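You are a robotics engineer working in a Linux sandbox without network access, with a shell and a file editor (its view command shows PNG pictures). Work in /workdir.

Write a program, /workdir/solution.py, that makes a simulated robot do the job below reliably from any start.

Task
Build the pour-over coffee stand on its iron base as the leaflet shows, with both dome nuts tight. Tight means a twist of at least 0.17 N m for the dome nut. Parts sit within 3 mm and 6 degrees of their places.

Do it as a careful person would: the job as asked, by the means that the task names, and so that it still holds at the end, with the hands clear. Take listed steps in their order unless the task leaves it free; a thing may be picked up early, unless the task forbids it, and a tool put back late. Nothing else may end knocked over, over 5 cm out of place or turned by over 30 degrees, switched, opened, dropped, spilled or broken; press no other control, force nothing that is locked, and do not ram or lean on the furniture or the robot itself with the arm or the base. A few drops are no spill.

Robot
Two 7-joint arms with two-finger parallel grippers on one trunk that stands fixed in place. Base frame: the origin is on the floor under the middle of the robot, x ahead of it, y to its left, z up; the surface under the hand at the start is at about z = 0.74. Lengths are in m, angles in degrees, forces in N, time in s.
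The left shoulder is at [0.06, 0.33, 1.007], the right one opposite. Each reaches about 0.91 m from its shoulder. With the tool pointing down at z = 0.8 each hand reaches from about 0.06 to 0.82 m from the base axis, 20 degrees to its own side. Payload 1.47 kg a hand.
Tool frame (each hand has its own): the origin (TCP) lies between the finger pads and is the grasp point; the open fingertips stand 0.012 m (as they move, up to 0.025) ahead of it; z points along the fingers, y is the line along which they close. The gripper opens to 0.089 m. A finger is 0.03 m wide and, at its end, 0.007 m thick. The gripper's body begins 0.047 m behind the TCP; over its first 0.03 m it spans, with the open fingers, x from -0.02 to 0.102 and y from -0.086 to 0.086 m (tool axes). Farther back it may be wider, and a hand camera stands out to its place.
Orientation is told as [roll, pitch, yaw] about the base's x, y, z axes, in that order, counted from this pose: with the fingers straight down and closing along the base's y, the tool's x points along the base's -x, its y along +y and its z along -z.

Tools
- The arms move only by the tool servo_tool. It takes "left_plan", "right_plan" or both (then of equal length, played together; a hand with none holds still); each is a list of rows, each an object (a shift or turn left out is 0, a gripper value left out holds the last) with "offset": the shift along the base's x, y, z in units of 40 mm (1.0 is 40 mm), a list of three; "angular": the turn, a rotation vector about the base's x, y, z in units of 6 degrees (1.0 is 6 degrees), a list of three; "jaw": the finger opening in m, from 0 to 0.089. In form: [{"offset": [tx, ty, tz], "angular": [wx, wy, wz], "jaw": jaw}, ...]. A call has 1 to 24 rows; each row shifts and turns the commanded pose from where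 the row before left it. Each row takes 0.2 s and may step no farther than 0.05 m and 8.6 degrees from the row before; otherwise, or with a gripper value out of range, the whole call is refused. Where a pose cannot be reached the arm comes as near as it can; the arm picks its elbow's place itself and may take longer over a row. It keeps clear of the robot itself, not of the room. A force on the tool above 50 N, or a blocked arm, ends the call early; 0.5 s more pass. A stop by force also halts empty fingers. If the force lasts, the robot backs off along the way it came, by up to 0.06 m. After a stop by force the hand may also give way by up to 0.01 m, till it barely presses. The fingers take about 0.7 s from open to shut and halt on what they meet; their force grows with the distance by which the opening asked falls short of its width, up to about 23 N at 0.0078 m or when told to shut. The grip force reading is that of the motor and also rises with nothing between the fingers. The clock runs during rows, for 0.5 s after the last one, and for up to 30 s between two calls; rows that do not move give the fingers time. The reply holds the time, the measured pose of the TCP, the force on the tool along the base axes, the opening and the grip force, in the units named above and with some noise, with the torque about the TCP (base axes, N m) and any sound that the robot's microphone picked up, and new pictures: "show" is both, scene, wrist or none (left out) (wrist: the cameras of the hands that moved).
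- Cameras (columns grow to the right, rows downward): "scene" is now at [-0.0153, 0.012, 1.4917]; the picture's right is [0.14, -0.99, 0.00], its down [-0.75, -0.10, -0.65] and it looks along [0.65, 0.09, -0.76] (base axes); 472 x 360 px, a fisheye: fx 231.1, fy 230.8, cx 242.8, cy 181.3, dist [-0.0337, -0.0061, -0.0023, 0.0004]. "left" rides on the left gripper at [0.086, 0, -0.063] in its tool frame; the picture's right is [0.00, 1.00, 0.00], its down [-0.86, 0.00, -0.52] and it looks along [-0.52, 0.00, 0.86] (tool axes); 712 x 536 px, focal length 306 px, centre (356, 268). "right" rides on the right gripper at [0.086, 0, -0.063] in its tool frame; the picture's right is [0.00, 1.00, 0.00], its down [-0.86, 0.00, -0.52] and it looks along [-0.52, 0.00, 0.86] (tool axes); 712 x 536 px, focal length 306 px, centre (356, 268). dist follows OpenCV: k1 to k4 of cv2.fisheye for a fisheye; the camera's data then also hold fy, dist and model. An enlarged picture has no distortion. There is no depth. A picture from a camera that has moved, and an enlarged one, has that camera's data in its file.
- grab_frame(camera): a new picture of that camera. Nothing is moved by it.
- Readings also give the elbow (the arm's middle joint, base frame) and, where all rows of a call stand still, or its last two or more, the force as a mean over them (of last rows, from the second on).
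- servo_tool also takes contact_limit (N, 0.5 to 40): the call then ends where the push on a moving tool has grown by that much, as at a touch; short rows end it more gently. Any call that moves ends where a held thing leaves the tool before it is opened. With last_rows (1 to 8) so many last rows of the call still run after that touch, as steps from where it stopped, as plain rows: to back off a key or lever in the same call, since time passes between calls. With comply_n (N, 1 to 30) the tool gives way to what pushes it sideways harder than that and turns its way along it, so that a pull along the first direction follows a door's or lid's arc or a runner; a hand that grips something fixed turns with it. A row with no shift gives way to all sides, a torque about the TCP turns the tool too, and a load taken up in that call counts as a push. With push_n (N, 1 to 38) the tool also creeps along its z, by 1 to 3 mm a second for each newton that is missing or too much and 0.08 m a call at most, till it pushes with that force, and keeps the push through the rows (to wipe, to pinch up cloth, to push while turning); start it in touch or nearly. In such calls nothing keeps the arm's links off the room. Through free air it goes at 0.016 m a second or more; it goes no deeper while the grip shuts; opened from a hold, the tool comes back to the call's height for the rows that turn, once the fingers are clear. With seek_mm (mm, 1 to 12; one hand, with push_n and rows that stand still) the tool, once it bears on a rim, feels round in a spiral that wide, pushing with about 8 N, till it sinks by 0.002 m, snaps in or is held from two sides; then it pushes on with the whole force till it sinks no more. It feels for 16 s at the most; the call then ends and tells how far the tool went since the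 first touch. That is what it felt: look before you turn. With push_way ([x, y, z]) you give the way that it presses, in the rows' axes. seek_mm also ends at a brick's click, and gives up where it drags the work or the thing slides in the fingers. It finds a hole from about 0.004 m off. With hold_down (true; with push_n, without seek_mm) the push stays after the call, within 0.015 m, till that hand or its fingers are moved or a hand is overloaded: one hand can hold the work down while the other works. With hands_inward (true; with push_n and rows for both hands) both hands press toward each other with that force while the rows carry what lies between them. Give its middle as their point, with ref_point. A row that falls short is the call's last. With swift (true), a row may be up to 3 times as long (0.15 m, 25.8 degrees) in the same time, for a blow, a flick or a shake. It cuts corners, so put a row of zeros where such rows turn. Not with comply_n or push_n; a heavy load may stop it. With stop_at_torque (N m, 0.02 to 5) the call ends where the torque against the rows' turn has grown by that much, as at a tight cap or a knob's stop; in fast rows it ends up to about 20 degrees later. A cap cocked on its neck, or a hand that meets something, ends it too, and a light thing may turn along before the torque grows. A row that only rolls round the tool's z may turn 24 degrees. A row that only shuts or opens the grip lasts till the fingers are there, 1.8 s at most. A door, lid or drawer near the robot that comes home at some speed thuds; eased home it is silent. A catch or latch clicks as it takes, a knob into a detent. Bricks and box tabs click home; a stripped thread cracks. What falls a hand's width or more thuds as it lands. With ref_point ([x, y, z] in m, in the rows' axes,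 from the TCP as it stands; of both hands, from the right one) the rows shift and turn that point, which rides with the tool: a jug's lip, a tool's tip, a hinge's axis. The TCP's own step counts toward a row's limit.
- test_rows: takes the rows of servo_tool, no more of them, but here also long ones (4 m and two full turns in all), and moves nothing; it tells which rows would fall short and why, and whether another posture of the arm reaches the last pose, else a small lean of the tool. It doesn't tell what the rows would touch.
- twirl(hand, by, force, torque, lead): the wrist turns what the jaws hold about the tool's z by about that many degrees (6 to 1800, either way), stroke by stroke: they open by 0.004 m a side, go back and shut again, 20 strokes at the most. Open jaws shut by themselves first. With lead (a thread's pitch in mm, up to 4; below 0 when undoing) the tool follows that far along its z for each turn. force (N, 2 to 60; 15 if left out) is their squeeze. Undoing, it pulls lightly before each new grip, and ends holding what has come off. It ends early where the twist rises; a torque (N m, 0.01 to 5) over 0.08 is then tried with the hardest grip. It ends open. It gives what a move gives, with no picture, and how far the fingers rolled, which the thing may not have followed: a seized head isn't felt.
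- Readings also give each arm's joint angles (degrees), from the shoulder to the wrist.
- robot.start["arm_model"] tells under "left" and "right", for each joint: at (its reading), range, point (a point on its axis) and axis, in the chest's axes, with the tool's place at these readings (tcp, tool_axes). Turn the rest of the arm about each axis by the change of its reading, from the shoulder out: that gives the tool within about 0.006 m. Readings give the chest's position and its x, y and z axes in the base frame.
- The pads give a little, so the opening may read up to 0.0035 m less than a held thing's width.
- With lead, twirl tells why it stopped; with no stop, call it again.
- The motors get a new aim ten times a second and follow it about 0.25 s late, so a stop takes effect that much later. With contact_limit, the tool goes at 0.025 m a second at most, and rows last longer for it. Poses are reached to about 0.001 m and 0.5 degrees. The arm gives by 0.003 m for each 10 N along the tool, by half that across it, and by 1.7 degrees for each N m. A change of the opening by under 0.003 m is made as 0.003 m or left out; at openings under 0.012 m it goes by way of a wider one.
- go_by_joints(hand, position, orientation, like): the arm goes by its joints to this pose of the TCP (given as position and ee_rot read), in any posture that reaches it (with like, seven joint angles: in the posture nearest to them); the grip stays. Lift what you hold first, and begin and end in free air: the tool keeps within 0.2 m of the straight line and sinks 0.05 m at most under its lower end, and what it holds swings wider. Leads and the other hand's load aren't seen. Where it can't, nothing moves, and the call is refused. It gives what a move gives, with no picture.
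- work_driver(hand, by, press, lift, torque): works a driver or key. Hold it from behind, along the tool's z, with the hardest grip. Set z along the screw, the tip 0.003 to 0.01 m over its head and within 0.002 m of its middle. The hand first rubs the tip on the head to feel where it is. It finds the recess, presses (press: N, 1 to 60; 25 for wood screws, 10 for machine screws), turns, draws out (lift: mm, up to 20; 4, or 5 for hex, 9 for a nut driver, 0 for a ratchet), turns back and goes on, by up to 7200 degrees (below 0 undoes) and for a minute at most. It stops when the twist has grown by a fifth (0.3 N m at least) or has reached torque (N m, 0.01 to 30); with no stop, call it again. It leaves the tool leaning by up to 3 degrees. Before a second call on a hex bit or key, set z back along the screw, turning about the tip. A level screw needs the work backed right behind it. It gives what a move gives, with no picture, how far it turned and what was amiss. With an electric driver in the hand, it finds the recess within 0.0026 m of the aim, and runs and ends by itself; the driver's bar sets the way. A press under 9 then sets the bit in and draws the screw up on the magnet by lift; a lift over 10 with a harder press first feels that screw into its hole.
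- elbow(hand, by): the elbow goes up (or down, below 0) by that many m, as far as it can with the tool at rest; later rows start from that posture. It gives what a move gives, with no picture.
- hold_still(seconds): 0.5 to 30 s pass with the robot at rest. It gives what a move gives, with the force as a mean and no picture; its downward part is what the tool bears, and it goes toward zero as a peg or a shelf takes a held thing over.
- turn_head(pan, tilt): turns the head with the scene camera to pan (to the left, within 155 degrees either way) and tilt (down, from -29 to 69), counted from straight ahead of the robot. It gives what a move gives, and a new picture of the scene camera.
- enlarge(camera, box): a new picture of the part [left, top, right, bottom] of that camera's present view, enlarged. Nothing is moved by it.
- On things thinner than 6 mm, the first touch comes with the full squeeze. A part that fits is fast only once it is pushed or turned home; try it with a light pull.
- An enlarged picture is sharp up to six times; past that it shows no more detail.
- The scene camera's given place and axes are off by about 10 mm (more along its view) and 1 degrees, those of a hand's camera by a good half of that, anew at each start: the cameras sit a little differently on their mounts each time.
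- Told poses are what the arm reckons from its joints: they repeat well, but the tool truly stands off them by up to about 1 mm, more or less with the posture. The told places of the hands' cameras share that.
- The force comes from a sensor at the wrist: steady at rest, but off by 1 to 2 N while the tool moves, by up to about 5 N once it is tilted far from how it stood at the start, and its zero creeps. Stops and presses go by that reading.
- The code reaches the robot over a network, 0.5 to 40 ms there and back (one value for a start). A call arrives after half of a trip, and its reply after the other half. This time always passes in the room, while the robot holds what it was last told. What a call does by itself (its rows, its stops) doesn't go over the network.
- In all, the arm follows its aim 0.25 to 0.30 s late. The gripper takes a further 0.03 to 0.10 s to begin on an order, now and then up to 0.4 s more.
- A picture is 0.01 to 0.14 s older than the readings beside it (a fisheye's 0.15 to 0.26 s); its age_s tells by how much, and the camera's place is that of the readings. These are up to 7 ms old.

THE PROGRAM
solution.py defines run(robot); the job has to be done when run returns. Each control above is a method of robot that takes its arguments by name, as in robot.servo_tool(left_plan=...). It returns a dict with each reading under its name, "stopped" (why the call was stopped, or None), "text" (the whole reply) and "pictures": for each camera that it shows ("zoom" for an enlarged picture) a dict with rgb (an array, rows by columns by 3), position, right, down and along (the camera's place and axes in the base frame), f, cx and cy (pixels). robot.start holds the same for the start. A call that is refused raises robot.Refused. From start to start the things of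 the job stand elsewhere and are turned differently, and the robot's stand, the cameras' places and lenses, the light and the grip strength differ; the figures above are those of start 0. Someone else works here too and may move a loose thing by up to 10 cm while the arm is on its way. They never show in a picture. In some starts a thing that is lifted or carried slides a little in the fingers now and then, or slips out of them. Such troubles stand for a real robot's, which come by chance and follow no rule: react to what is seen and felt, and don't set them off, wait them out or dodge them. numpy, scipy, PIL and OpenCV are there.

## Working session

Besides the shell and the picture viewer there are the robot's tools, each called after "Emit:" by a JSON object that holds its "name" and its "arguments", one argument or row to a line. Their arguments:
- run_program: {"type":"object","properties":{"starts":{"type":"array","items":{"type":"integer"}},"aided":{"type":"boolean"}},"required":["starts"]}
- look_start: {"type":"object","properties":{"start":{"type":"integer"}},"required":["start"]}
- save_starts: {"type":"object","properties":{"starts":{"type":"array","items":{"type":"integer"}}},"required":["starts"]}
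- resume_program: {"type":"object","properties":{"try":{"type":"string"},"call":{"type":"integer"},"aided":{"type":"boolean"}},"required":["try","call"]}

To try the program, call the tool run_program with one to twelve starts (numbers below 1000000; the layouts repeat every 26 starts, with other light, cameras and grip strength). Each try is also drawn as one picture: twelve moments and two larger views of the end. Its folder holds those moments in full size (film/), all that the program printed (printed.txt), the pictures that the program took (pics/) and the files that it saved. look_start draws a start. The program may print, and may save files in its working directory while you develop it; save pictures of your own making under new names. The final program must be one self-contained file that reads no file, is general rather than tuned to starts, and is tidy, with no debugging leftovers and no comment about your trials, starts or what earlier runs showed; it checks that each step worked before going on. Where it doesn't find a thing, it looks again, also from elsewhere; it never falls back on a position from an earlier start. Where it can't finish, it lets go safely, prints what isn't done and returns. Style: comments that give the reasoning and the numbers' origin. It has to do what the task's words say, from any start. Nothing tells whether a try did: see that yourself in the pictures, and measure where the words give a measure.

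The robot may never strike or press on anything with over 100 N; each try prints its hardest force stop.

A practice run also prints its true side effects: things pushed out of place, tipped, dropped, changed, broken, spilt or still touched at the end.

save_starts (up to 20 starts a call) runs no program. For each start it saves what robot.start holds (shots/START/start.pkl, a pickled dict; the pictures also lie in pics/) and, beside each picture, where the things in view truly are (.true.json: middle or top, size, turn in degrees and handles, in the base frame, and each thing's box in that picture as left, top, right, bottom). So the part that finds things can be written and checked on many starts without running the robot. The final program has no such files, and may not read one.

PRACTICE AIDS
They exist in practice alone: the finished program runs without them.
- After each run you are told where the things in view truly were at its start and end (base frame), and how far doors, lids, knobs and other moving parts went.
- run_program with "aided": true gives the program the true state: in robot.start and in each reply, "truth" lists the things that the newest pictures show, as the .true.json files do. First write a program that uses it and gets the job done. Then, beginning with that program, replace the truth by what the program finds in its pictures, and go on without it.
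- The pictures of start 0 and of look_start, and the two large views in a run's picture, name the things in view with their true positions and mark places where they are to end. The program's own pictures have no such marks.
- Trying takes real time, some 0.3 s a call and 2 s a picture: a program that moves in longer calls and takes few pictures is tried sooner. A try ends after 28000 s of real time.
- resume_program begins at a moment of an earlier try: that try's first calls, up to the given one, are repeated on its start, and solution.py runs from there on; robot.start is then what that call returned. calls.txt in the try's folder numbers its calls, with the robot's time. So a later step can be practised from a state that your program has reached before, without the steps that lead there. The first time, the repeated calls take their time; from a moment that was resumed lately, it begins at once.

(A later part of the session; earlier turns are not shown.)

Emit:
{"name": "run_program", "arguments": {
  "starts": [710009,721009,732009,743034,754034,765034]
}}

```text
start 710009: the program ran to its end; ended at 853 s after 379 calls; force stops 0; side effects: none; picture: runs/077_start710009/film.png
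truly, at the start (base frame, m): iron stand base middle [0.655, 0.019, 0.759], turned -92.0 degrees; walnut post middle [0.763, 0.113, 0.814], turned -83.0 degrees; walnut post middle [0.771, 0.053, 0.814], turned -83.0 degrees; glass beaker middle [0.381, 0.058, 0.786], turned 95.0 degrees; brass bridge middle [0.5, 0.012, 0.758], turned -94.0 degrees; teal dripper middle [0.518, -0.166, 0.773], turned 23.0 degrees; mesh filter middle [0.699, -0.179, 0.772], turned -160.0 degrees; dome nut middle [0.613, 0.211, 0.75], turned 82.0 degrees; dome nut middle [0.494, 0.133, 0.75], turned -4.0 degrees; crank grip middle [0.565, -0.288, 0.758], turned -90.0 degrees; crank nut middle [0.645, -0.278, 0.749], turned -90.0 degrees; mill crank middle [0.565, -0.391, 0.751], turned -90.0 degrees; crank spacer middle [0.645, -0.335, 0.744], turned -90.0 degrees; grind setting ring middle [0.645, -0.4, 0.75], turned -90.0 degrees; spoked bearing ring middle [0.725, -0.298, 0.75], turned -90.0 degrees; copper hopper middle [0.735, -0.39, 0.767], turned -90.0 degrees
truly, at the end (base frame, m): iron stand base middle [0.655, 0.019, 0.759], turned -92.0 degrees; walnut post middle [0.652, -0.057, 0.82], turned -5.0 degrees; walnut post middle [0.658, 0.095, 0.82], turned -95.0 degrees; glass beaker middle [0.656, 0.019, 0.8], turned 80.0 degrees; brass bridge middle [0.655, 0.019, 0.87], turned -92.0 degrees; teal dripper middle [0.654, 0.02, 0.895], turned 75.0 degrees; mesh filter middle [0.655, 0.02, 0.91], turned 179.0 degrees; dome nut middle [0.658, 0.095, 0.884], turned 55.0 degrees; dome nut middle [0.652, -0.057, 0.884], turned -47.0 degrees; brown carton back bottom flap middle [0.436, 0.67, 0.751], turned to 0.0 degrees (shut 90.0, open 0.0); brown carton right bottom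 flap middle [0.44, 0.64, 0.744], turned to -0.0 degrees (shut 90.0, open 0.0); brown carton back wall middle [0.525, 0.67, 0.751], turned to 178.0 degrees (shut 90.0, open 0.0); brown carton right wall middle [0.525, 0.64, 0.744], turned to 2.0 degrees (shut 90.0, open 0.0); brown carton front bottom flap middle [0.436, 0.81, 0.742], turned to 0.0 degrees (shut 90.0, open 0.0); ring burr middle [0.56, -0.628, 0.75], turned -90.0 degrees; brown carton left bottom flap middle [0.44, 0.84, 0.748], turned to 0.0 degrees (shut 90.0, open 0.0)
truly, parts that move: brown carton back bottom flap turns from 90 (shut) to 0 (open) degrees: 0 at the start, 0 to 0 on the way, 0 at the end; brown carton right bottom flap turns from 90 (shut) to 0 (open) degrees: -0 at the start, -0 to -0 on the way, -0 at the end; brown carton back wall turns from 90 (shut) to 0 (open) degrees: 178 at the start, 178 to 178 on the way, 178 at the end; brown carton right wall turns from 90 (shut) to 0 (open) degrees: 2 at the start, 2 to 2 on the way, 2 at the end; brown carton front bottom flap turns from 90 (shut) to 0 (open) degrees: 0 at the start, 0 to 0 on the way, 0 at the end; brown carton left bottom flap turns from 90 (shut) to 0 (open) degrees: 0 at the start, 0 to 0 on the way, 0 at the end; brown carton back top flap turns from 90 (shut) to 0 (open) degrees: 0 at the start, 0 to 0 on the way, 0 at the end; brown carton right top flap turns from 90 (shut) to 0 (open) degrees: -0 at the start, -0 to -0 on the way, -0 at the end
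Fitting the dripper: the dripper is not where it was.
The stand is built.

start 721009: the program ran to its end; ended at 770 s after 330 calls; force stops 0; side effects: none; picture: runs/077_start721009/film.png
truly, at the start (base frame, m): iron stand base middle [0.665, 0.0, 0.759], turned -90.0 degrees; walnut post middle [0.776, 0.13, 0.814], turned -89.0 degrees; walnut post middle [0.777, 0.07, 0.814], turned -89.0 degrees; glass beaker middle [0.578, 0.195, 0.786], turned 95.0 degrees; brass bridge middle [0.515, -0.002, 0.758], turned -57.0 degrees; teal dripper middle [0.45, -0.16, 0.773], turned 178.0 degrees; mesh filter middle [0.688, -0.184, 0.772], turned -16.0 degrees; dome nut middle [0.456, 0.178, 0.75], turned 22.0 degrees; dome nut middle [0.692, 0.15, 0.75], turned 24.0 degrees; crank grip middle [0.565, -0.288, 0.758], turned -90.0 degrees; bridge rest middle [0.515, -0.002, 0.747], turned -57.0 degrees; crank nut middle [0.645, -0.278, 0.749], turned -90.0 degrees; mill crank middle [0.565, -0.391, 0.751], turned -90.0 degrees; crank spacer middle [0.645, -0.335, 0.744], turned -90.0 degrees; red tape gun middle [0.569, 0.454, 0.769], turned 10.0 degrees; grind setting ring middle [0.645, -0.4, 0.75], turned -90.0 degrees
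truly, at the end (base frame, m): iron stand base middle [0.665, 0.0, 0.759], turned -90.0 degrees; walnut post middle [0.665, -0.076, 0.82], turned -91.0 degrees; walnut post middle [0.665, 0.076, 0.82], turned -92.0 degrees; glass beaker middle [0.664, 0.0, 0.8], turned 52.0 degrees; brass bridge middle [0.665, 0.001, 0.87], turned -90.0 degrees; teal dripper middle [0.665, 0.0, 0.895], turned -137.0 degrees; mesh filter middle [0.665, 0.0, 0.91], turned -30.0 degrees; dome nut middle [0.665, -0.076, 0.884], turned -14.0 degrees; dome nut middle [0.665, 0.076, 0.884], turned 44.0 degrees; brown carton back bottom flap middle [0.436, 0.67, 0.751], turned to 0.0 degrees (shut 90.0, open 0.0); brown carton back wall middle [0.525, 0.67, 0.751], turned to 178.0 degrees (shut 90.0, open 0.0); brown carton front bottom flap middle [0.436, 0.81, 0.742], turned to 0.0 degrees (shut 90.0, open 0.0); ring burr middle [0.56, -0.628, 0.75], turned -90.0 degrees; brown carton left bottom flap middle [0.44, 0.84, 0.748], turned to 0.0 degrees (shut 90.0, open 0.0); grounds drawer middle [0.597, -0.725, 0.762], turned -90.0 degrees; brown carton back top flap middle [0.614, 0.67, 0.751], turned to 0.0 degrees (shut 90.0, open 0.0)
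truly, parts that move: brown carton back bottom flap turns from 90 (shut) to 0 (open) degrees: 0 at the start, 0 to 0 on the way, 0 at the end; brown carton right bottom flap turns from 90 (shut) to 0 (open) degrees: -0 at the start, -0 to -0 on the way, -0 at the end; brown carton back wall turns from 90 (shut) to 0 (open) degrees: 178 at the start, 178 to 178 on the way, 178 at the end; brown carton right wall turns from 90 (shut) to 0 (open) degrees: 2 at the start, 2 to 2 on the way, 2 at the end; brown carton front bottom flap turns from 90 (shut) to 0 (open) degrees: 0 at the start, 0 to 0 on the way, 0 at the end; brown carton left bottom flap turns from 90 (shut) to 0 (open) degrees: 0 at the start, 0 to 0 on the way, 0 at the end; brown carton back top flap turns from 90 (shut) to 0 (open) degrees: 0 at the start, 0 to 0 on the way, 0 at the end
The stand is built.

start 732009: the program ran to its end; ended at 927 s after 449 calls; force stops 0; side effects: none; picture: runs/077_start732009/film.png
truly, at the start (base frame, m): iron stand base middle [0.664, -0.065, 0.759], turned -87.0 degrees; walnut post middle [0.766, 0.08, 0.814], turned -92.0 degrees; walnut post middle [0.764, 0.02, 0.814], turned -92.0 degrees; glass beaker middle [0.597, 0.092, 0.786], turned -122.0 degrees; brass bridge middle [0.546, -0.056, 0.758], turned -85.0 degrees; teal dripper middle [0.452, -0.23, 0.773], turned -58.0 degrees; mesh filter middle [0.619, -0.272, 0.772], turned 93.0 degrees; dome nut middle [0.411, 0.019, 0.75], turned 74.0 degrees; dome nut middle [0.503, 0.128, 0.75], turned -67.0 degrees; red tape gun middle [0.569, 0.354, 0.769], turned 10.0 degrees; bridge rest middle [0.546, -0.056, 0.747], turned -85.0 degrees; crank grip middle [0.565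, -0.388, 0.758], turned -90.0 degrees; crank nut middle [0.645, -0.378, 0.749], turned -90.0 degrees
truly, at the end (base frame, m): iron stand base middle [0.664, -0.065, 0.759], turned -87.0 degrees; walnut post middle [0.66, 0.011, 0.82], turned -89.0 degrees; walnut post middle [0.668, -0.141, 0.82], turned -89.0 degrees; glass beaker middle [0.665, -0.065, 0.8], turned -73.0 degrees; brass bridge middle [0.664, -0.065, 0.87], turned -87.0 degrees; teal dripper middle [0.663, -0.065, 0.895], turned -11.0 degrees; mesh filter middle [0.664, -0.063, 0.91], turned 98.0 degrees; dome nut middle [0.668, -0.141, 0.884], turned 32.0 degrees; dome nut middle [0.66, 0.011, 0.884], turned -87.0 degrees; brown carton back bottom flap middle [0.436, 0.57, 0.751], turned to 0.0 degrees (shut 90.0, open 0.0); brown carton front bottom flap middle [0.436, 0.71, 0.742], turned to 0.0 degrees (shut 90.0, open 0.0); brown carton left bottom flap middle [0.44, 0.74, 0.748], turned to 0.0 degrees (shut 90.0, open 0.0); brown carton back wall middle [0.525, 0.57, 0.751], turned to 178.0 degrees (shut 90.0, open 0.0); brown carton left wall middle [0.525, 0.74, 0.748], turned to 2.0 degrees (shut 90.0, open 0.0); ring burr middle [0.56, -0.728, 0.75], turned -90.0 degrees; mill crank middle [0.565, -0.491, 0.751], turned -90.0 degrees
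truly, parts that move: brown carton right top flap turns from 90 (shut) to 0 (open) degrees: -0 at the start, -0 to -0 on the way, -0 at the end; brown carton right wall turns from 90 (shut) to 0 (open) degrees: 2 at the start, 2 to 2 on the way, 2 at the end; brown carton back top flap turns from 90 (shut) to 0 (open) degrees: 0 at the start, 0 to 0 on the way, 0 at the end; brown carton back bottom flap turns from 90 (shut) to 0 (open) degrees: 0 at the start, 0 to 0 on the way, 0 at the end; brown carton right bottom flap turns from 90 (shut) to 0 (open) degrees: -0 at the start, -0 to -0 on the way, -0 at the end; brown carton front bottom flap turns from 90 (shut) to 0 (open) degrees: 0 at the start, 0 to 0 on the way, 0 at the end; brown carton left bottom flap turns from 90 (shut) to 0 (open) degrees: 0 at the start, 0 to 0 on the way, 0 at the end; brown carton back wall turns from 90 (shut) to 0 (open) degrees: 178 at the start, 178 to 178 on the way, 178 at the end
Fitting the nut: the nut does not go into its place.
The stand is built.

start 743034: the program ran to its end; ended at 850 s after 388 calls; force stops 0; side effects: none; picture: runs/077_start743034/film.png
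truly, at the start (base frame, m): iron stand base middle [0.665, -0.004, 0.759], turned -84.0 degrees; walnut post middle [0.773, 0.049, 0.814], turned -83.0 degrees; walnut post middle [0.78, -0.011, 0.814], turned -83.0 degrees; glass beaker middle [0.351, 0.043, 0.786], turned 45.0 degrees; brass bridge middle [0.521, -0.012, 0.758], turned -92.0 degrees; teal dripper middle [0.58, -0.193, 0.773], turned 4.0 degrees; mesh filter middle [0.714, -0.225, 0.772], turned -97.0 degrees; dome nut middle [0.714, 0.141, 0.75], turned 79.0 degrees; dome nut middle [0.549, 0.162, 0.75], turned 114.0 degrees; bridge rest middle [0.521, -0.012, 0.747], turned -92.0 degrees; crank grip middle [0.565, -0.338, 0.758], turned -90.0 degrees; crank nut middle [0.645, -0.328, 0.749], turned -90.0 degrees; red tape gun middle [0.569, 0.404, 0.769], turned 10.0 degrees; crank spacer middle [0.645, -0.385, 0.744], turned -90.0 degrees; mill crank middle [0.565, -0.441, 0.751], turned -90.0 degrees; spoked bearing ring middle [0.725, -0.348, 0.75], turned -90.0 degrees
truly, at the end (base frame, m): iron stand base middle [0.665, -0.004, 0.759], turned -84.0 degrees; walnut post middle [0.656, 0.071, 0.82], turned 5.0 degrees; walnut post middle [0.673, -0.079, 0.82], turned -85.0 degrees; glass beaker middle [0.666, -0.004, 0.8], turned 75.0 degrees; brass bridge middle [0.664, -0.004, 0.87], turned -83.0 degrees; teal dripper middle [0.663, -0.004, 0.895], turned 52.0 degrees; mesh filter middle [0.664, -0.004, 0.91], turned -60.0 degrees; dome nut middle [0.656, 0.071, 0.884], turned -10.0 degrees; dome nut middle [0.673, -0.079, 0.884], turned 68.0 degrees; brown carton back bottom flap middle [0.436, 0.62, 0.751], turned to 0.0 degrees (shut 90.0, open 0.0); brown carton front bottom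 flap middle [0.436, 0.76, 0.742], turned to 0.0 degrees (shut 90.0, open 0.0); brown carton back wall middle [0.525, 0.62, 0.751], turned to 178.0 degrees (shut 90.0, open 0.0); brown carton left bottom flap middle [0.44, 0.79, 0.748], turned to 0.0 degrees (shut 90.0, open 0.0); ring burr middle [0.56, -0.678, 0.75], turned -90.0 degrees; brown carton left wall middle [0.525, 0.79, 0.748], turned to 2.0 degrees (shut 90.0, open 0.0); brown carton back top flap middle [0.614, 0.62, 0.751], turned to 0.0 degrees (shut 90.0, open 0.0)
truly, parts that move: brown carton back bottom flap turns from 90 (shut) to 0 (open) degrees: 0 at the start, 0 to 0 on the way, 0 at the end; brown carton right bottom flap turns from 90 (shut) to 0 (open) degrees: -0 at the start, -0 to -0 on the way, -0 at the end; brown carton front bottom flap turns from 90 (shut) to 0 (open) degrees: 0 at the start, 0 to 0 on the way, 0 at the end; brown carton back wall turns from 90 (shut) to 0 (open) degrees: 178 at the start, 178 to 178 on the way, 178 at the end; brown carton left bottom flap turns from 90 (shut) to 0 (open) degrees: 0 at the start, 0 to 0 on the way, 0 at the end; brown carton right wall turns from 90 (shut) to 0 (open) degrees: 2 at the start, 2 to 2 on the way, 2 at the end; brown carton left wall turns from 90 (shut) to 0 (open) degrees: 2 at the start, 2 to 2 on the way, 2 at the end; brown carton back top flap turns from 90 (shut) to 0 (open) degrees: 0 at the start, 0 to 0 on the way, 0 at the end
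Fitting the beaker: the beaker is not where it was.
The stand is built.

start 754034: the program ran to its end; ended at 756 s after 323 calls; force stops 0; side effects: none; picture: runs/077_start754034/film.png
truly, at the start (base frame, m): iron stand base middle [0.646, 0.031, 0.759], turned -89.0 degrees; walnut post middle [0.769, 0.12, 0.814], turned -91.0 degrees; walnut post middle [0.767, 0.06, 0.814], turned -91.0 degrees; glass beaker middle [0.653, 0.244, 0.786], turned -30.0 degrees; brass bridge middle [0.513, 0.083, 0.758], turned -79.0 degrees; teal dripper middle [0.407, -0.095, 0.773], turned -88.0 degrees; mesh filter middle [0.693, -0.171, 0.772], turned -62.0 degrees; dome nut middle [0.552, 0.233, 0.75], turned 45.0 degrees; dome nut middle [0.385, 0.193, 0.75], turned -63.0 degrees; crank grip middle [0.565, -0.288, 0.758], turned -90.0 degrees; bridge rest middle [0.513, 0.083, 0.747], turned -79.0 degrees; crank nut middle [0.645, -0.278, 0.749], turned -90.0 degrees; red tape gun middle [0.569, 0.454, 0.769], turned 10.0 degrees; crank spacer middle [0.645, -0.335, 0.744], turned -90.0 degrees; mill crank middle [0.565, -0.391, 0.751], turned -90.0 degrees; spoked bearing ring middle [0.725, -0.298, 0.75], turned -90.0 degrees
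truly, at the end (base frame, m): iron stand base middle [0.646, 0.031, 0.759], turned -89.0 degrees; walnut post middle [0.648, -0.045, 0.82], turned -1.0 degrees; walnut post middle [0.645, 0.107, 0.82], turned -91.0 degrees; glass beaker middle [0.645, 0.032, 0.8], turned -91.0 degrees; brass bridge middle [0.646, 0.032, 0.87], turned -89.0 degrees; teal dripper middle [0.645, 0.032, 0.895], turned -43.0 degrees; mesh filter middle [0.645, 0.031, 0.91], turned -89.0 degrees; dome nut middle [0.645, 0.107, 0.884], turned 8.0 degrees; dome nut middle [0.648, -0.045, 0.884], turned -66.0 degrees; brown carton back bottom flap middle [0.436, 0.67, 0.751], turned to 0.0 degrees (shut 90.0, open 0.0); brown carton back wall middle [0.525, 0.67, 0.751], turned to 178.0 degrees (shut 90.0, open 0.0); brown carton front bottom flap middle [0.436, 0.81, 0.742], turned to 0.0 degrees (shut 90.0, open 0.0); ring burr middle [0.56, -0.628, 0.75], turned -90.0 degrees; brown carton left bottom flap middle [0.44, 0.84, 0.748], turned to 0.0 degrees (shut 90.0, open 0.0); grounds drawer middle [0.597, -0.725, 0.762], turned -90.0 degrees; brown carton back top flap middle [0.614, 0.67, 0.751], turned to 0.0 degrees (shut 90.0, open 0.0)
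truly, parts that move: brown carton back bottom flap turns from 90 (shut) to 0 (open) degrees: 0 at the start, 0 to 0 on the way, 0 at the end; brown carton right bottom flap turns from 90 (shut) to 0 (open) degrees: -0 at the start, -0 to -0 on the way, -0 at the end; brown carton back wall turns from 90 (shut) to 0 (open) degrees: 178 at the start, 178 to 178 on the way, 178 at the end; brown carton right wall turns from 90 (shut) to 0 (open) degrees: 2 at the start, 2 to 2 on the way, 2 at the end; brown carton front bottom flap turns from 90 (shut) to 0 (open) degrees: 0 at the start, 0 to 0 on the way, 0 at the end; brown carton left bottom flap turns from 90 (shut) to 0 (open) degrees: 0 at the start, 0 to 0 on the way, 0 at the end; brown carton right top flap turns from 90 (shut) to 0 (open) degrees: -0 at the start, -0 to -0 on the way, -0 at the end; brown carton back top flap turns from 90 (shut) to 0 (open) degrees: 0 at the start, 0 to 0 on the way, 0 at the end
The stand is built.

start 765034: the program ran to its end; ended at 883 s after 413 calls; force stops 0; side effects: none; picture: runs/077_start765034/film.png
truly, at the start (base frame, m): iron stand base middle [0.66, 0.015, 0.759], turned -90.0 degrees; walnut post middle [0.758, 0.128, 0.814], turned -92.0 degrees; walnut post middle [0.756, 0.068, 0.814], turned -92.0 degrees; glass beaker middle [0.727, 0.248, 0.786], turned 79.0 degrees; brass bridge middle [0.519, 0.035, 0.758], turned -84.0 degrees; teal dripper middle [0.524, -0.198, 0.773], turned 175.0 degrees; mesh filter middle [0.749, -0.171, 0.772], turned -87.0 degrees; dome nut middle [0.583, 0.177, 0.75], turned -176.0 degrees; dome nut middle [0.69, 0.167, 0.75], turned 18.0 degrees; crank grip middle [0.565, -0.288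, 0.758], turned -90.0 degrees; bridge rest middle [0.519, 0.035, 0.747], turned -84.0 degrees; crank nut middle [0.645, -0.278, 0.749], turned -90.0 degrees; mill crank middle [0.565, -0.391, 0.751], turned -90.0 degrees; crank spacer middle [0.645, -0.335, 0.744], turned -90.0 degrees; red tape gun middle [0.569, 0.454, 0.769], turned 10.0 degrees; grind setting ring middle [0.645, -0.4, 0.75], turned -90.0 degrees
truly, at the end (base frame, m): iron stand base middle [0.66, 0.015, 0.759], turned -90.0 degrees; walnut post middle [0.66, -0.06, 0.82], turned -1.0 degrees; walnut post middle [0.66, 0.091, 0.82], turned -92.0 degrees; glass beaker middle [0.66, 0.016, 0.8], turned 20.0 degrees; brass bridge middle [0.66, 0.015, 0.87], turned -90.0 degrees; teal dripper middle [0.66, 0.015, 0.895], turned -170.0 degrees; mesh filter middle [0.66, 0.016, 0.91], turned -58.0 degrees; dome nut middle [0.66, -0.06, 0.884], turned 117.0 degrees; dome nut middle [0.66, 0.091, 0.884], turned -109.0 degrees; brown carton back bottom flap middle [0.436, 0.67, 0.751], turned to 0.0 degrees (shut 90.0, open 0.0); brown carton back wall middle [0.525, 0.67, 0.751], turned to 178.0 degrees (shut 90.0, open 0.0); brown carton front bottom flap middle [0.436, 0.81, 0.742], turned to 0.0 degrees (shut 90.0, open 0.0); ring burr middle [0.56, -0.628, 0.75], turned -90.0 degrees; brown carton left bottom flap middle [0.44, 0.84, 0.748], turned to 0.0 degrees (shut 90.0, open 0.0); grounds drawer middle [0.597, -0.725, 0.762], turned -90.0 degrees; red tape gun middle [0.569, 0.454, 0.769], turned 10.0 degrees
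truly, parts that move: brown carton back bottom flap turns from 90 (shut) to 0 (open) degrees: 0 at the start, 0 to 0 on the way, 0 at the end; brown carton right bottom flap turns from 90 (shut) to 0 (open) degrees: -0 at the start, -0 to -0 on the way, -0 at the end; brown carton back wall turns from 90 (shut) to 0 (open) degrees: 178 at the start, 178 to 178 on the way, 178 at the end; brown carton right wall turns from 90 (shut) to 0 (open) degrees: 2 at the start, 2 to 2 on the way, 2 at the end; brown carton front bottom flap turns from 90 (shut) to 0 (open) degrees: 0 at the start, 0 to 0 on the way, 0 at the end; brown carton left bottom flap turns from 90 (shut) to 0 (open) degrees: 0 at the start, 0 to 0 on the way, 0 at the end; brown carton right top flap turns from 90 (shut) to 0 (open) degrees: -0 at the start, -0 to -0 on the way, -0 at the end; brown carton back top flap turns from 90 (shut) to 0 (open) degrees: 0 at the start, 0 to 0 on the way, 0 at the end
Fitting the bridge: a part slipped out of the left hand.
The stand is built.
```

```bash
cd /workdir; ls runs/077_start732009 | head; wc -l runs/077_start732009/calls.txt; grep -n twirl runs/077_start732009/calls.txt | cut -c1-120; sed -n 185,200p runs/077_start732009/calls.txt | cut -c1-260
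```

```text
calls.txt
film
film.png
pics
printed.txt
solution.py
449 runs/077_start732009/calls.txt
325:325 480.2 s twirl
327:327 520.1 s twirl
329:329 568.6 s twirl
331:331 606.4 s twirl
363:363 685.1 s twirl
365:365 725.4 s twirl
367:367 774.5 s twirl
369:369 812.9 s twirl
185 264.2 s servo_tool
186 264.2 s grab_frame
187 266.9 s servo_tool
188 266.9 s grab_frame
189 267.0 s enlarge
190 268.1 s servo_tool
191 269.2 s servo_tool
192 271.0 s servo_tool
193 271.1 s grab_frame
194 272.2 s servo_tool
195 274.0 s servo_tool
196 275.6 s servo_tool
197 279.9 s servo_tool
198 281.0 s servo_tool
199 281.1 s grab_frame
200 281.1 s enlarge
```

Emit:
{"name": "run_program", "arguments": {
  "starts": [776035,787035,798035,809036,820036,831036]
}}

```text
start 776035: the program ran to its end; ended at 797 s after 346 calls; force stops 0; side effects: none; picture: runs/078_start776035/film.png
truly, at the start (base frame, m): iron stand base middle [0.657, -0.002, 0.759], turned -89.0 degrees; walnut post middle [0.768, 0.123, 0.814], turned -99.0 degrees; walnut post middle [0.758, 0.063, 0.814], turned -99.0 degrees; glass beaker middle [0.488, 0.191, 0.786], turned -158.0 degrees; brass bridge middle [0.5, -0.006, 0.758], turned -66.0 degrees; teal dripper middle [0.525, -0.19, 0.773], turned 167.0 degrees; mesh filter middle [0.734, -0.183, 0.772], turned 35.0 degrees; dome nut middle [0.626, 0.264, 0.75], turned -7.0 degrees; dome nut middle [0.609, 0.174, 0.75], turned -94.0 degrees; bridge rest middle [0.5, -0.006, 0.747], turned -66.0 degrees; crank grip middle [0.565, -0.288, 0.758], turned -90.0 degrees; post holder middle [0.763, 0.093, 0.756], turned -99.0 degrees; red tape gun middle [0.569, 0.454, 0.769], turned 10.0 degrees
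truly, at the end (base frame, m): iron stand base middle [0.657, -0.002, 0.759], turned -89.0 degrees; walnut post middle [0.658, -0.078, 0.82], turned -91.0 degrees; walnut post middle [0.656, 0.074, 0.82], turned -92.0 degrees; glass beaker middle [0.658, -0.003, 0.8], turned 159.0 degrees; brass bridge middle [0.657, -0.002, 0.87], turned -89.0 degrees; teal dripper middle [0.657, -0.002, 0.895], turned -146.0 degrees; mesh filter middle [0.656, -0.001, 0.91], turned 83.0 degrees; dome nut middle [0.656, 0.074, 0.884], turned 4.0 degrees; dome nut middle [0.658, -0.078, 0.884], turned -128.0 degrees; brown carton back bottom flap middle [0.436, 0.67, 0.751], turned to 0.0 degrees (shut 90.0, open 0.0); brown carton back wall middle [0.525, 0.67, 0.751], turned to 178.0 degrees (shut 90.0, open 0.0); brown carton front bottom flap middle [0.436, 0.81, 0.742], turned to 0.0 degrees (shut 90.0, open 0.0); ring burr middle [0.56, -0.628, 0.75], turned -90.0 degrees; brown carton left bottom flap middle [0.44, 0.84, 0.748], turned to 0.0 degrees (shut 90.0, open 0.0); grounds drawer middle [0.597, -0.725, 0.762], turned -90.0 degrees; brown carton back top flap middle [0.614, 0.67, 0.751], turned to 0.0 degrees (shut 90.0, open 0.0)
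truly, parts that move: brown carton back bottom flap turns from 90 (shut) to 0 (open) degrees: 0 at the start, 0 to 0 on the way, 0 at the end; brown carton right bottom flap turns from 90 (shut) to 0 (open) degrees: -0 at the start, -0 to -0 on the way, -0 at the end; brown carton back wall turns from 90 (shut) to 0 (open) degrees: 178 at the start, 178 to 178 on the way, 178 at the end; brown carton right wall turns from 90 (shut) to 0 (open) degrees: 2 at the start, 2 to 2 on the way, 2 at the end; brown carton front bottom flap turns from 90 (shut) to 0 (open) degrees: 0 at the start, 0 to 0 on the way, 0 at the end; brown carton left bottom flap turns from 90 (shut) to 0 (open) degrees: 0 at the start, 0 to 0 on the way, 0 at the end; brown carton back top flap turns from 90 (shut) to 0 (open) degrees: 0 at the start, 0 to 0 on the way, 0 at the end; brown carton left wall turns from 90 (shut) to 0 (open) degrees: 2 at the start, 2 to 2 on the way, 2 at the end
The stand is built.

start 787035: the program ran to its end; ended at 799 s after 348 calls; force stops 0; side effects: none; picture: runs/078_start787035/film.png
truly, at the start (base frame, m): iron stand base middle [0.664, -0.007, 0.759], turned -81.0 degrees; walnut post middle [0.775, 0.09, 0.814], turned -90.0 degrees; walnut post middle [0.775, 0.03, 0.814], turned -90.0 degrees; glass beaker middle [0.648, 0.194, 0.786], turned 128.0 degrees; brass bridge middle [0.535, 0.091, 0.758], turned -91.0 degrees; teal dripper middle [0.473, -0.203, 0.773], turned -26.0 degrees; mesh filter middle [0.714, -0.176, 0.772], turned -3.0 degrees; dome nut middle [0.589, 0.294, 0.75], turned -97.0 degrees; dome nut middle [0.728, 0.27, 0.75], turned 87.0 degrees; crank grip middle [0.565, -0.288, 0.758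], turned -90.0 degrees; bridge rest middle [0.535, 0.091, 0.747], turned -91.0 degrees; crank nut middle [0.645, -0.278, 0.749], turned -90.0 degrees; mill crank middle [0.565, -0.391, 0.751], turned -90.0 degrees; crank spacer middle [0.645, -0.335, 0.744], turned -90.0 degrees; red tape gun middle [0.569, 0.454, 0.769], turned 10.0 degrees; grind setting ring middle [0.645, -0.4, 0.75], turned -90.0 degrees
truly, at the end (base frame, m): iron stand base middle [0.664, -0.007, 0.759], turned -81.0 degrees; walnut post middle [0.652, 0.068, 0.82], turned -83.0 degrees; walnut post middle [0.676, -0.082, 0.82], turned -83.0 degrees; glass beaker middle [0.665, -0.007, 0.8], turned 92.0 degrees; brass bridge middle [0.663, -0.007, 0.87], turned -80.0 degrees; teal dripper middle [0.663, -0.007, 0.895], turned 28.0 degrees; mesh filter middle [0.664, -0.007, 0.91], turned -25.0 degrees; dome nut middle [0.652, 0.068, 0.884], turned -82.0 degrees; dome nut middle [0.676, -0.082, 0.884], turned 12.0 degrees; brown carton back bottom flap middle [0.436, 0.67, 0.751], turned to 0.0 degrees (shut 90.0, open 0.0); brown carton back wall middle [0.525, 0.67, 0.751], turned to 178.0 degrees (shut 90.0, open 0.0); brown carton front bottom flap middle [0.436, 0.81, 0.742], turned to 0.0 degrees (shut 90.0, open 0.0); ring burr middle [0.56, -0.628, 0.75], turned -90.0 degrees; brown carton left bottom flap middle [0.44, 0.84, 0.748], turned to 0.0 degrees (shut 90.0, open 0.0); grounds drawer middle [0.597, -0.725, 0.762], turned -90.0 degrees; brown carton back top flap middle [0.614, 0.67, 0.751], turned to 0.0 degrees (shut 90.0, open 0.0)
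truly, parts that move: brown carton back bottom flap turns from 90 (shut) to 0 (open) degrees: 0 at the start, 0 to 0 on the way, 0 at the end; brown carton back wall turns from 90 (shut) to 0 (open) degrees: 178 at the start, 178 to 178 on the way, 178 at the end; brown carton front bottom flap turns from 90 (shut) to 0 (open) degrees: 0 at the start, 0 to 0 on the way, 0 at the end; brown carton left bottom flap turns from 90 (shut) to 0 (open) degrees: 0 at the start, 0 to 0 on the way, 0 at the end; brown carton back top flap turns from 90 (shut) to 0 (open) degrees: 0 at the start, 0 to 0 on the way, 0 at the end; brown carton right top flap turns from 90 (shut) to 0 (open) degrees: -0 at the start, -0 to -0 on the way, -0 at the end; brown carton right wall turns from 90 (shut) to 0 (open) degrees: 2 at the start, 2 to 2 on the way, 2 at the end; brown carton right bottom flap turns from 90 (shut) to 0 (open) degrees: -0 at the start, -0 to -0 on the way, -0 at the end
The stand is built.

start 798035: the program ran to its end; ended at 869 s after 404 calls; force stops 0; side effects: none; picture: runs/078_start798035/film.png
truly, at the start (base frame, m): iron stand base middle [0.659, -0.036, 0.759], turned -95.0 degrees; walnut post middle [0.778, 0.051, 0.814], turned -94.0 degrees; walnut post middle [0.774, -0.009, 0.814], turned -94.0 degrees; glass beaker middle [0.63, 0.198, 0.786], turned 29.0 degrees; brass bridge middle [0.521, -0.021, 0.758], turned -100.0 degrees; teal dripper middle [0.597, -0.234, 0.773], turned -171.0 degrees; mesh filter middle [0.756, -0.209, 0.772], turned -84.0 degrees; dome nut middle [0.496, 0.24, 0.75], turned -30.0 degrees; dome nut middle [0.39, 0.062, 0.75], turned -130.0 degrees; bridge rest middle [0.521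, -0.021, 0.747], turned -100.0 degrees; crank grip middle [0.565, -0.338, 0.758], turned -90.0 degrees
truly, at the end (base frame, m): iron stand base middle [0.659, -0.036, 0.759], turned -95.0 degrees; walnut post middle [0.652, -0.112, 0.82], turned -96.0 degrees; walnut post middle [0.665, 0.04, 0.82], turned -97.0 degrees; glass beaker middle [0.659, -0.037, 0.8], turned -20.0 degrees; brass bridge middle [0.658, -0.037, 0.87], turned -94.0 degrees; teal dripper middle [0.658, -0.036, 0.895], turned -162.0 degrees; mesh filter middle [0.658, -0.037, 0.91], turned -76.0 degrees; dome nut middle [0.665, 0.04, 0.884], turned -13.0 degrees; dome nut middle [0.652, -0.112, 0.884], turned -174.0 degrees; brown carton back bottom flap middle [0.436, 0.62, 0.751], turned to 0.0 degrees (shut 90.0, open 0.0); brown carton back wall middle [0.525, 0.62, 0.751], turned to 178.0 degrees (shut 90.0, open 0.0); brown carton left bottom flap middle [0.44, 0.79, 0.748], turned to 0.0 degrees (shut 90.0, open 0.0); ring burr middle [0.56, -0.678, 0.75], turned -90.0 degrees; brown carton left wall middle [0.525, 0.79, 0.748], turned to 2.0 degrees (shut 90.0, open 0.0); brown carton back top flap middle [0.614, 0.62, 0.751], turned to 0.0 degrees (shut 90.0, open 0.0); mill crank middle [0.565, -0.441, 0.751], turned -90.0 degrees
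truly, parts that move: brown carton back bottom flap turns from 90 (shut) to 0 (open) degrees: 0 at the start, 0 to 0 on the way, 0 at the end; brown carton right bottom flap turns from 90 (shut) to 0 (open) degrees: -0 at the start, -0 to -0 on the way, -0 at the end; brown carton front bottom flap turns from 90 (shut) to 0 (open) degrees: 0 at the start, 0 to 0 on the way, 0 at the end; brown carton back wall turns from 90 (shut) to 0 (open) degrees: 178 at the start, 178 to 178 on the way, 178 at the end; brown carton left bottom flap turns from 90 (shut) to 0 (open) degrees: 0 at the start, 0 to 0 on the way, 0 at the end; brown carton right wall turns from 90 (shut) to 0 (open) degrees: 2 at the start, 2 to 2 on the way, 2 at the end; brown carton right top flap turns from 90 (shut) to 0 (open) degrees: -0 at the start, -0 to -0 on the way, -0 at the end; brown carton back top flap turns from 90 (shut) to 0 (open) degrees: 0 at the start, 0 to 0 on the way, 0 at the end
Fitting the nut: a part slipped out of the left hand.
The stand is built.

start 809036: the program ran to its end; ended at 759 s after 325 calls; force stops 0; side effects: none; picture: runs/078_start809036/film.png
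truly, at the start (base frame, m): iron stand base middle [0.651, 0.012, 0.759], turned -95.0 degrees; walnut post middle [0.772, 0.088, 0.814], turned -91.0 degrees; walnut post middle [0.771, 0.028, 0.814], turned -91.0 degrees; glass beaker middle [0.491, 0.204, 0.786], turned 88.0 degrees; brass bridge middle [0.53, -0.004, 0.758], turned -95.0 degrees; teal dripper middle [0.394, -0.072, 0.773], turned -80.0 degrees; mesh filter middle [0.706, -0.174, 0.772], turned -3.0 degrees; dome nut middle [0.629, 0.241, 0.75], turned 20.0 degrees; dome nut middle [0.43, 0.128, 0.75], turned 102.0 degrees; crank grip middle [0.565, -0.288, 0.758], turned -90.0 degrees; bridge rest middle [0.53, -0.004, 0.747], turned -95.0 degrees; crank nut middle [0.645, -0.278, 0.749], turned -90.0 degrees; mill crank middle [0.565, -0.391, 0.751], turned -90.0 degrees; crank spacer middle [0.645, -0.335, 0.744], turned -90.0 degrees; grind setting ring middle [0.645, -0.4, 0.75], turned -90.0 degrees; red tape gun middle [0.569, 0.454, 0.769], turned 10.0 degrees
truly, at the end (base frame, m): iron stand base middle [0.651, 0.012, 0.759], turned -95.0 degrees; walnut post middle [0.658, 0.087, 0.82], turned -97.0 degrees; walnut post middle [0.645, -0.064, 0.82], turned -96.0 degrees; glass beaker middle [0.652, 0.012, 0.8], turned 100.0 degrees; brass bridge middle [0.651, 0.011, 0.87], turned -95.0 degrees; teal dripper middle [0.651, 0.012, 0.895], turned -24.0 degrees; mesh filter middle [0.651, 0.012, 0.91], turned 21.0 degrees; dome nut middle [0.658, 0.087, 0.884], turned -8.0 degrees; dome nut middle [0.645, -0.064, 0.884], turned 60.0 degrees; brown carton back bottom flap middle [0.436, 0.67, 0.751], turned to 0.0 degrees (shut 90.0, open 0.0); brown carton back wall middle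 [0.525, 0.67, 0.751], turned to 178.0 degrees (shut 90.0, open 0.0); brown carton front bottom flap middle [0.436, 0.81, 0.742], turned to 0.0 degrees (shut 90.0, open 0.0); ring burr middle [0.56, -0.628, 0.75], turned -90.0 degrees; brown carton left bottom flap middle [0.44, 0.84, 0.748], turned to 0.0 degrees (shut 90.0, open 0.0); grounds drawer middle [0.597, -0.725, 0.762], turned -90.0 degrees; brown carton back top flap middle [0.614, 0.67, 0.751], turned to 0.0 degrees (shut 90.0, open 0.0)
truly, parts that move: brown carton back bottom flap turns from 90 (shut) to 0 (open) degrees: 0 at the start, 0 to 0 on the way, 0 at the end; brown carton right bottom flap turns from 90 (shut) to 0 (open) degrees: -0 at the start, -0 to -0 on the way, -0 at the end; brown carton back wall turns from 90 (shut) to 0 (open) degrees: 178 at the start, 178 to 178 on the way, 178 at the end; brown carton right wall turns from 90 (shut) to 0 (open) degrees: 2 at the start, 2 to 2 on the way, 2 at the end; brown carton front bottom flap turns from 90 (shut) to 0 (open) degrees: 0 at the start, 0 to 0 on the way, 0 at the end; brown carton left bottom flap turns from 90 (shut) to 0 (open) degrees: 0 at the start, 0 to 0 on the way, 0 at the end; brown carton back top flap turns from 90 (shut) to 0 (open) degrees: 0 at the start, 0 to 0 on the way, 0 at the end; brown carton right top flap turns from 90 (shut) to 0 (open) degrees: -0 at the start, -0 to -0 on the way, -0 at the end
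The stand is built.

start 820036: the program ran to its end; ended at 761 s after 330 calls; force stops 0; side effects: none; picture: runs/078_start820036/film.png
truly, at the start (base frame, m): iron stand base middle [0.667, -0.048, 0.759], turned -93.0 degrees; walnut post middle [0.783, 0.0, 0.814], turned -94.0 degrees; walnut post middle [0.779, -0.06, 0.814], turned -94.0 degrees; glass beaker middle [0.699, 0.118, 0.786], turned 117.0 degrees; brass bridge middle [0.557, -0.081, 0.758], turned -90.0 degrees; teal dripper middle [0.519, -0.275, 0.773], turned 106.0 degrees; mesh filter middle [0.719, -0.261, 0.772], turned 143.0 degrees; dome nut middle [0.477, -0.068, 0.75], turned -88.0 degrees; dome nut middle [0.739, 0.192, 0.75], turned -111.0 degrees; bridge rest middle [0.557, -0.081, 0.747], turned -90.0 degrees; crank grip middle [0.565, -0.388, 0.758], turned -90.0 degrees; red tape gun middle [0.569, 0.354, 0.769], turned 10.0 degrees; crank nut middle [0.645, -0.378, 0.749], turned -90.0 degrees; crank spacer middle [0.645, -0.435, 0.744], turned -90.0 degrees; mill crank middle [0.565, -0.491, 0.751], turned -90.0 degrees; post holder middle [0.781, -0.03, 0.756], turned -94.0 degrees
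truly, at the end (base frame, m): iron stand base middle [0.667, -0.048, 0.759], turned -93.0 degrees; walnut post middle [0.663, -0.124, 0.82], turned -95.0 degrees; walnut post middle [0.671, 0.027, 0.82], turned 175.0 degrees; glass beaker middle [0.666, -0.048, 0.8], turned 101.0 degrees; brass bridge middle [0.666, -0.049, 0.87], turned -93.0 degrees; teal dripper middle [0.666, -0.049, 0.895], turned 149.0 degrees; mesh filter middle [0.667, -0.048, 0.91], turned 140.0 degrees; dome nut middle [0.662, -0.124, 0.884], turned -129.0 degrees; dome nut middle [0.67, 0.027, 0.884], turned -123.0 degrees; brown carton back bottom flap middle [0.436, 0.57, 0.751], turned to 0.0 degrees (shut 90.0, open 0.0); brown carton front bottom flap middle [0.436, 0.71, 0.742], turned to 0.0 degrees (shut 90.0, open 0.0); brown carton left bottom flap middle [0.44, 0.74, 0.748], turned to 0.0 degrees (shut 90.0, open 0.0); brown carton back wall middle [0.525, 0.57, 0.751], turned to 178.0 degrees (shut 90.0, open 0.0); brown carton left wall middle [0.525, 0.74, 0.748], turned to 2.0 degrees (shut 90.0, open 0.0); ring burr middle [0.56, -0.728, 0.75], turned -90.0 degrees; mill crank middle [0.565, -0.491, 0.751], turned -90.0 degrees
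truly, parts that move: brown carton right top flap turns from 90 (shut) to 0 (open) degrees: -0 at the start, -0 to -0 on the way, -0 at the end; brown carton back top flap turns from 90 (shut) to 0 (open) degrees: 0 at the start, 0 to 0 on the way, 0 at the end; brown carton right wall turns from 90 (shut) to 0 (open) degrees: 2 at the start, 2 to 2 on the way, 2 at the end; brown carton back bottom flap turns from 90 (shut) to 0 (open) degrees: 0 at the start, 0 to 0 on the way, 0 at the end; brown carton right bottom flap turns from 90 (shut) to 0 (open) degrees: -0 at the start, -0 to -0 on the way, -0 at the end; brown carton front bottom flap turns from 90 (shut) to 0 (open) degrees: 0 at the start, 0 to 0 on the way, 0 at the end; brown carton left bottom flap turns from 90 (shut) to 0 (open) degrees: 0 at the start, 0 to 0 on the way, 0 at the end; brown carton back wall turns from 90 (shut) to 0 (open) degrees: 178 at the start, 178 to 178 on the way, 178 at the end
The stand is built.

start 831036: the program ran to its end; ended at 893 s after 447 calls; force stops 0; side effects: none; picture: runs/078_start831036/film.png
truly, at the start (base frame, m): iron stand base middle [0.679, 0.028, 0.759], turned -90.0 degrees; walnut post middle [0.782, 0.096, 0.814], turned -96.0 degrees; walnut post middle [0.776, 0.036, 0.814], turned -96.0 degrees; glass beaker middle [0.438, 0.097, 0.786], turned -3.0 degrees; brass bridge middle [0.556, -0.007, 0.758], turned -93.0 degrees; teal dripper middle [0.537, -0.171, 0.773], turned 70.0 degrees; mesh filter middle [0.693, -0.187, 0.772], turned -172.0 degrees; dome nut middle [0.641, 0.277, 0.75], turned -79.0 degrees; dome nut middle [0.589, 0.123, 0.75], turned 125.0 degrees; crank grip middle [0.565, -0.288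, 0.758], turned -90.0 degrees; crank nut middle [0.645, -0.278, 0.749], turned -90.0 degrees; crank spacer middle [0.645, -0.335, 0.744], turned -90.0 degrees; mill crank middle [0.565, -0.391, 0.751], turned -90.0 degrees; grind setting ring middle [0.645, -0.4, 0.75], turned -90.0 degrees; spoked bearing ring middle [0.725, -0.298, 0.75], turned -90.0 degrees; copper hopper middle [0.735, -0.39, 0.767], turned -90.0 degrees
truly, at the end (base frame, m): iron stand base middle [0.679, 0.028, 0.759], turned -90.0 degrees; walnut post middle [0.68, 0.104, 0.82], turned -92.0 degrees; walnut post middle [0.679, -0.047, 0.82], turned -92.0 degrees; glass beaker middle [0.679, 0.028, 0.8], turned -32.0 degrees; brass bridge middle [0.679, 0.029, 0.87], turned -91.0 degrees; teal dripper middle [0.678, 0.029, 0.895], turned 113.0 degrees; mesh filter middle [0.678, 0.029, 0.91], turned -172.0 degrees; dome nut middle [0.68, 0.104, 0.884], turned -50.0 degrees; dome nut middle [0.679, -0.047, 0.884], turned 100.0 degrees; brown carton back bottom flap middle [0.436, 0.67, 0.751], turned to 0.0 degrees (shut 90.0, open 0.0); brown carton back wall middle [0.525, 0.67, 0.751], turned to 178.0 degrees (shut 90.0, open 0.0); brown carton front bottom flap middle [0.436, 0.81, 0.742], turned to 0.0 degrees (shut 90.0, open 0.0); ring burr middle [0.56, -0.628, 0.75], turned -90.0 degrees; brown carton left bottom flap middle [0.44, 0.84, 0.748], turned to 0.0 degrees (shut 90.0, open 0.0); grounds drawer middle [0.597, -0.725, 0.762], turned -90.0 degrees; brown carton back top flap middle [0.614, 0.67, 0.751], turned to 0.0 degrees (shut 90.0, open 0.0)
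truly, parts that move: brown carton back bottom flap turns from 90 (shut) to 0 (open) degrees: 0 at the start, 0 to 0 on the way, 0 at the end; brown carton right bottom flap turns from 90 (shut) to 0 (open) degrees: -0 at the start, -0 to -0 on the way, -0 at the end; brown carton back wall turns from 90 (shut) to 0 (open) degrees: 178 at the start, 178 to 178 on the way, 178 at the end; brown carton right wall turns from 90 (shut) to 0 (open) degrees: 2 at the start, 2 to 2 on the way, 2 at the end; brown carton front bottom flap turns from 90 (shut) to 0 (open) degrees: 0 at the start, 0 to 0 on the way, 0 at the end; brown carton left bottom flap turns from 90 (shut) to 0 (open) degrees: 0 at the start, 0 to 0 on the way, 0 at the end; brown carton back top flap turns from 90 (shut) to 0 (open) degrees: 0 at the start, 0 to 0 on the way, 0 at the end; brown carton right top flap turns from 90 (shut) to 0 (open) degrees: -0 at the start, -0 to -0 on the way, -0 at the end
Fitting the nut: a part slipped out of the left hand.
Fitting the dripper: the dripper does not sit right.
The stand is built.
```

```bash
cd /workdir; sed -n 200,326p runs/077_start732009/calls.txt | awk '{printf "%s:%s:%s ", $1,$2,substr($4,1,5)}'; echo; ls runs/077_start732009/pics | grep -v json | tr '\n' ' ' | cut -c1-3000; echo; cat mont.py | head -30
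```

```text
200:281.1:enlar 201:282.3:servo 202:285.7:servo 203:287.3:servo 204:288.9:servo 205:290.5:servo 206:291.4:servo 207:293.0:servo 208:293.0:grab_ 209:293.1:enlar 210:294.3:servo 211:297.5:servo 212:298.9:servo 213:300.5:servo 214:302.1:servo 215:303.0:servo 216:304.6:servo 217:304.6:grab_ 218:304.7:enlar 219:305.9:servo 220:309.1:servo 221:310.7:servo 222:312.3:servo 223:313.9:servo 224:314.8:servo 225:316.4:servo 226:316.4:grab_ 227:316.4:enlar 228:317.7:servo 229:321.0:servo 230:322.5:servo 231:324.0:servo 232:325.4:servo 233:326.4:servo 234:328.0:servo 235:328.0:grab_ 236:328.1:enlar 237:329.3:servo 238:332.6:servo 239:334.0:servo 240:335.5:servo 241:337.1:servo 242:338.0:servo 243:339.6:servo 244:342.4:servo 245:345.6:servo 246:347.8:servo 247:347.8:grab_ 248:349.0:servo 249:352.0:servo 250:353.2:servo 251:354.4:servo 252:355.1:servo 253:357.3:servo 254:361.0:go_by 255:361.7:servo 256:363.1:servo 257:363.1:grab_ 258:365.6:go_by 259:366.4:servo 260:367.3:servo 261:367.3:grab_ 262:369.7:go_by 263:370.5:servo 264:371.4:servo 265:371.5:grab_ 266:373.0:go_by 267:373.7:servo 268:374.7:servo 269:374.7:grab_ 270:376.4:go_by 271:377.2:servo 272:378.2:servo 273:378.2:grab_ 274:379.8:go_by 275:380.6:servo 276:381.6:servo 277:381.6:grab_ 278:384.0:go_by 279:384.8:servo 280:388.4:go_by 281:389.1:servo 282:390.1:servo 283:390.1:grab_ 284:392.6:go_by 285:393.4:servo 286:394.3:servo 287:394.4:grab_ 288:396.7:go_by 289:397.5:servo 290:398.4:servo 291:398.5:grab_ 292:400.8:go_by 293:402.3:servo 294:403.3:servo 295:403.3:grab_ 296:405.1:go_by 297:405.8:servo 298:406.8:servo 299:406.8:grab_ 300:408.5:go_by 301:409.2:servo 302:410.2:servo 303:410.2:grab_ 304:415.1:go_by 305:415.9:servo 306:418.3:go_by 307:419.1:servo 308:421.7:servo 309:421.7:grab_ 310:421.8:enlar 311:422.9:servo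 312:424.1:servo 313:425.9:servo 314:425.9:grab_ 315:427.1:servo 316:428.8:servo 317:430.4:servo 318:433.6:servo 319:434.8:servo 320:434.8:grab_ 321:434.8:enlar 322:436.2:servo 323:440.2:servo 324:440.9:servo 325:480.2:twirl 326:481.3:servo 
000_left.png 000_right.png 000_scene.png 006_left.png 009_left.png 013_left.png 016_left.png 020_left.png 023_left.png 027_left.png 033_right.png 036_right.png 040_right.png 043_right.png 047_right.png 050_right.png 054_right.png 060_left.png 062_left.png 063_zoom.png 068_left.png 075_left.png 076_zoom.png 099_left.png 100_zoom.png 104_left.png 106_left.png 107_zoom.png 112_left.png 119_left.png 120_zoom.png 141_left.png 142_zoom.png 148_right.png 150_right.png 151_zoom.png 156_right.png 163_right.png 175_right.png 176_zoom.png 182_left.png 184_left.png 185_zoom.png 190_left.png 196_left.png 209_left.png 210_zoom.png 216_right.png 218_right.png 219_zoom.png 223_right.png 230_right.png 231_zoom.png 240_right.png 241_zoom.png 250_right.png 251_zoom.png 259_right.png 260_zoom.png 269_right.png 270_zoom.png 282_right.png 293_right.png 297_right.png 301_right.png 305_right.png 310_right.png 314_right.png 320_left.png 324_left.png 329_left.png 333_left.png 337_left.png 341_left.png 348_right.png 349_zoom.png 353_right.png 359_right.png 360_zoom.png 383_right.png 384_zoom.png 389_left.png 391_left.png 392_zoom.png 396_left.png 403_left.png 404_zoom.png 426_left.png 427_zoom.png 432_right.png 434_right.png 435_zoom.png 439_right.png 445_right.png 457_right.png 458_zoom.png 462_right.png 463_zoom.png 466_right.png 468_right.png 469_zoom.png 473_right.png 479_right.png 492_right.png 493_zoom.png 497_right.png 498_zoom.png 

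import sys
from PIL import Image
def mont(files,out,cols=2,scale=1.0):
    ims=[Image.open(f).convert('RGB') for f in files]
    ims=[i.resize((int(i.width*scale),int(i.height*scale)),Image.LANCZOS) for i in ims]
    w=max(i.width for i in ims);h=max(i.height for i in ims)
    rows=(len(ims)+cols-1)//cols
    M=Image.new('RGB',(w*cols,h*rows))
    for k,i in enumerate(ims): M.paste(i,((k%cols)*w,(k//cols)*h))
    M.save(out)
if __name__=='__main__':
    mont(sys.argv[4:],sys.argv[1],int(sys.argv[2]),float(sys.argv[3]))
```

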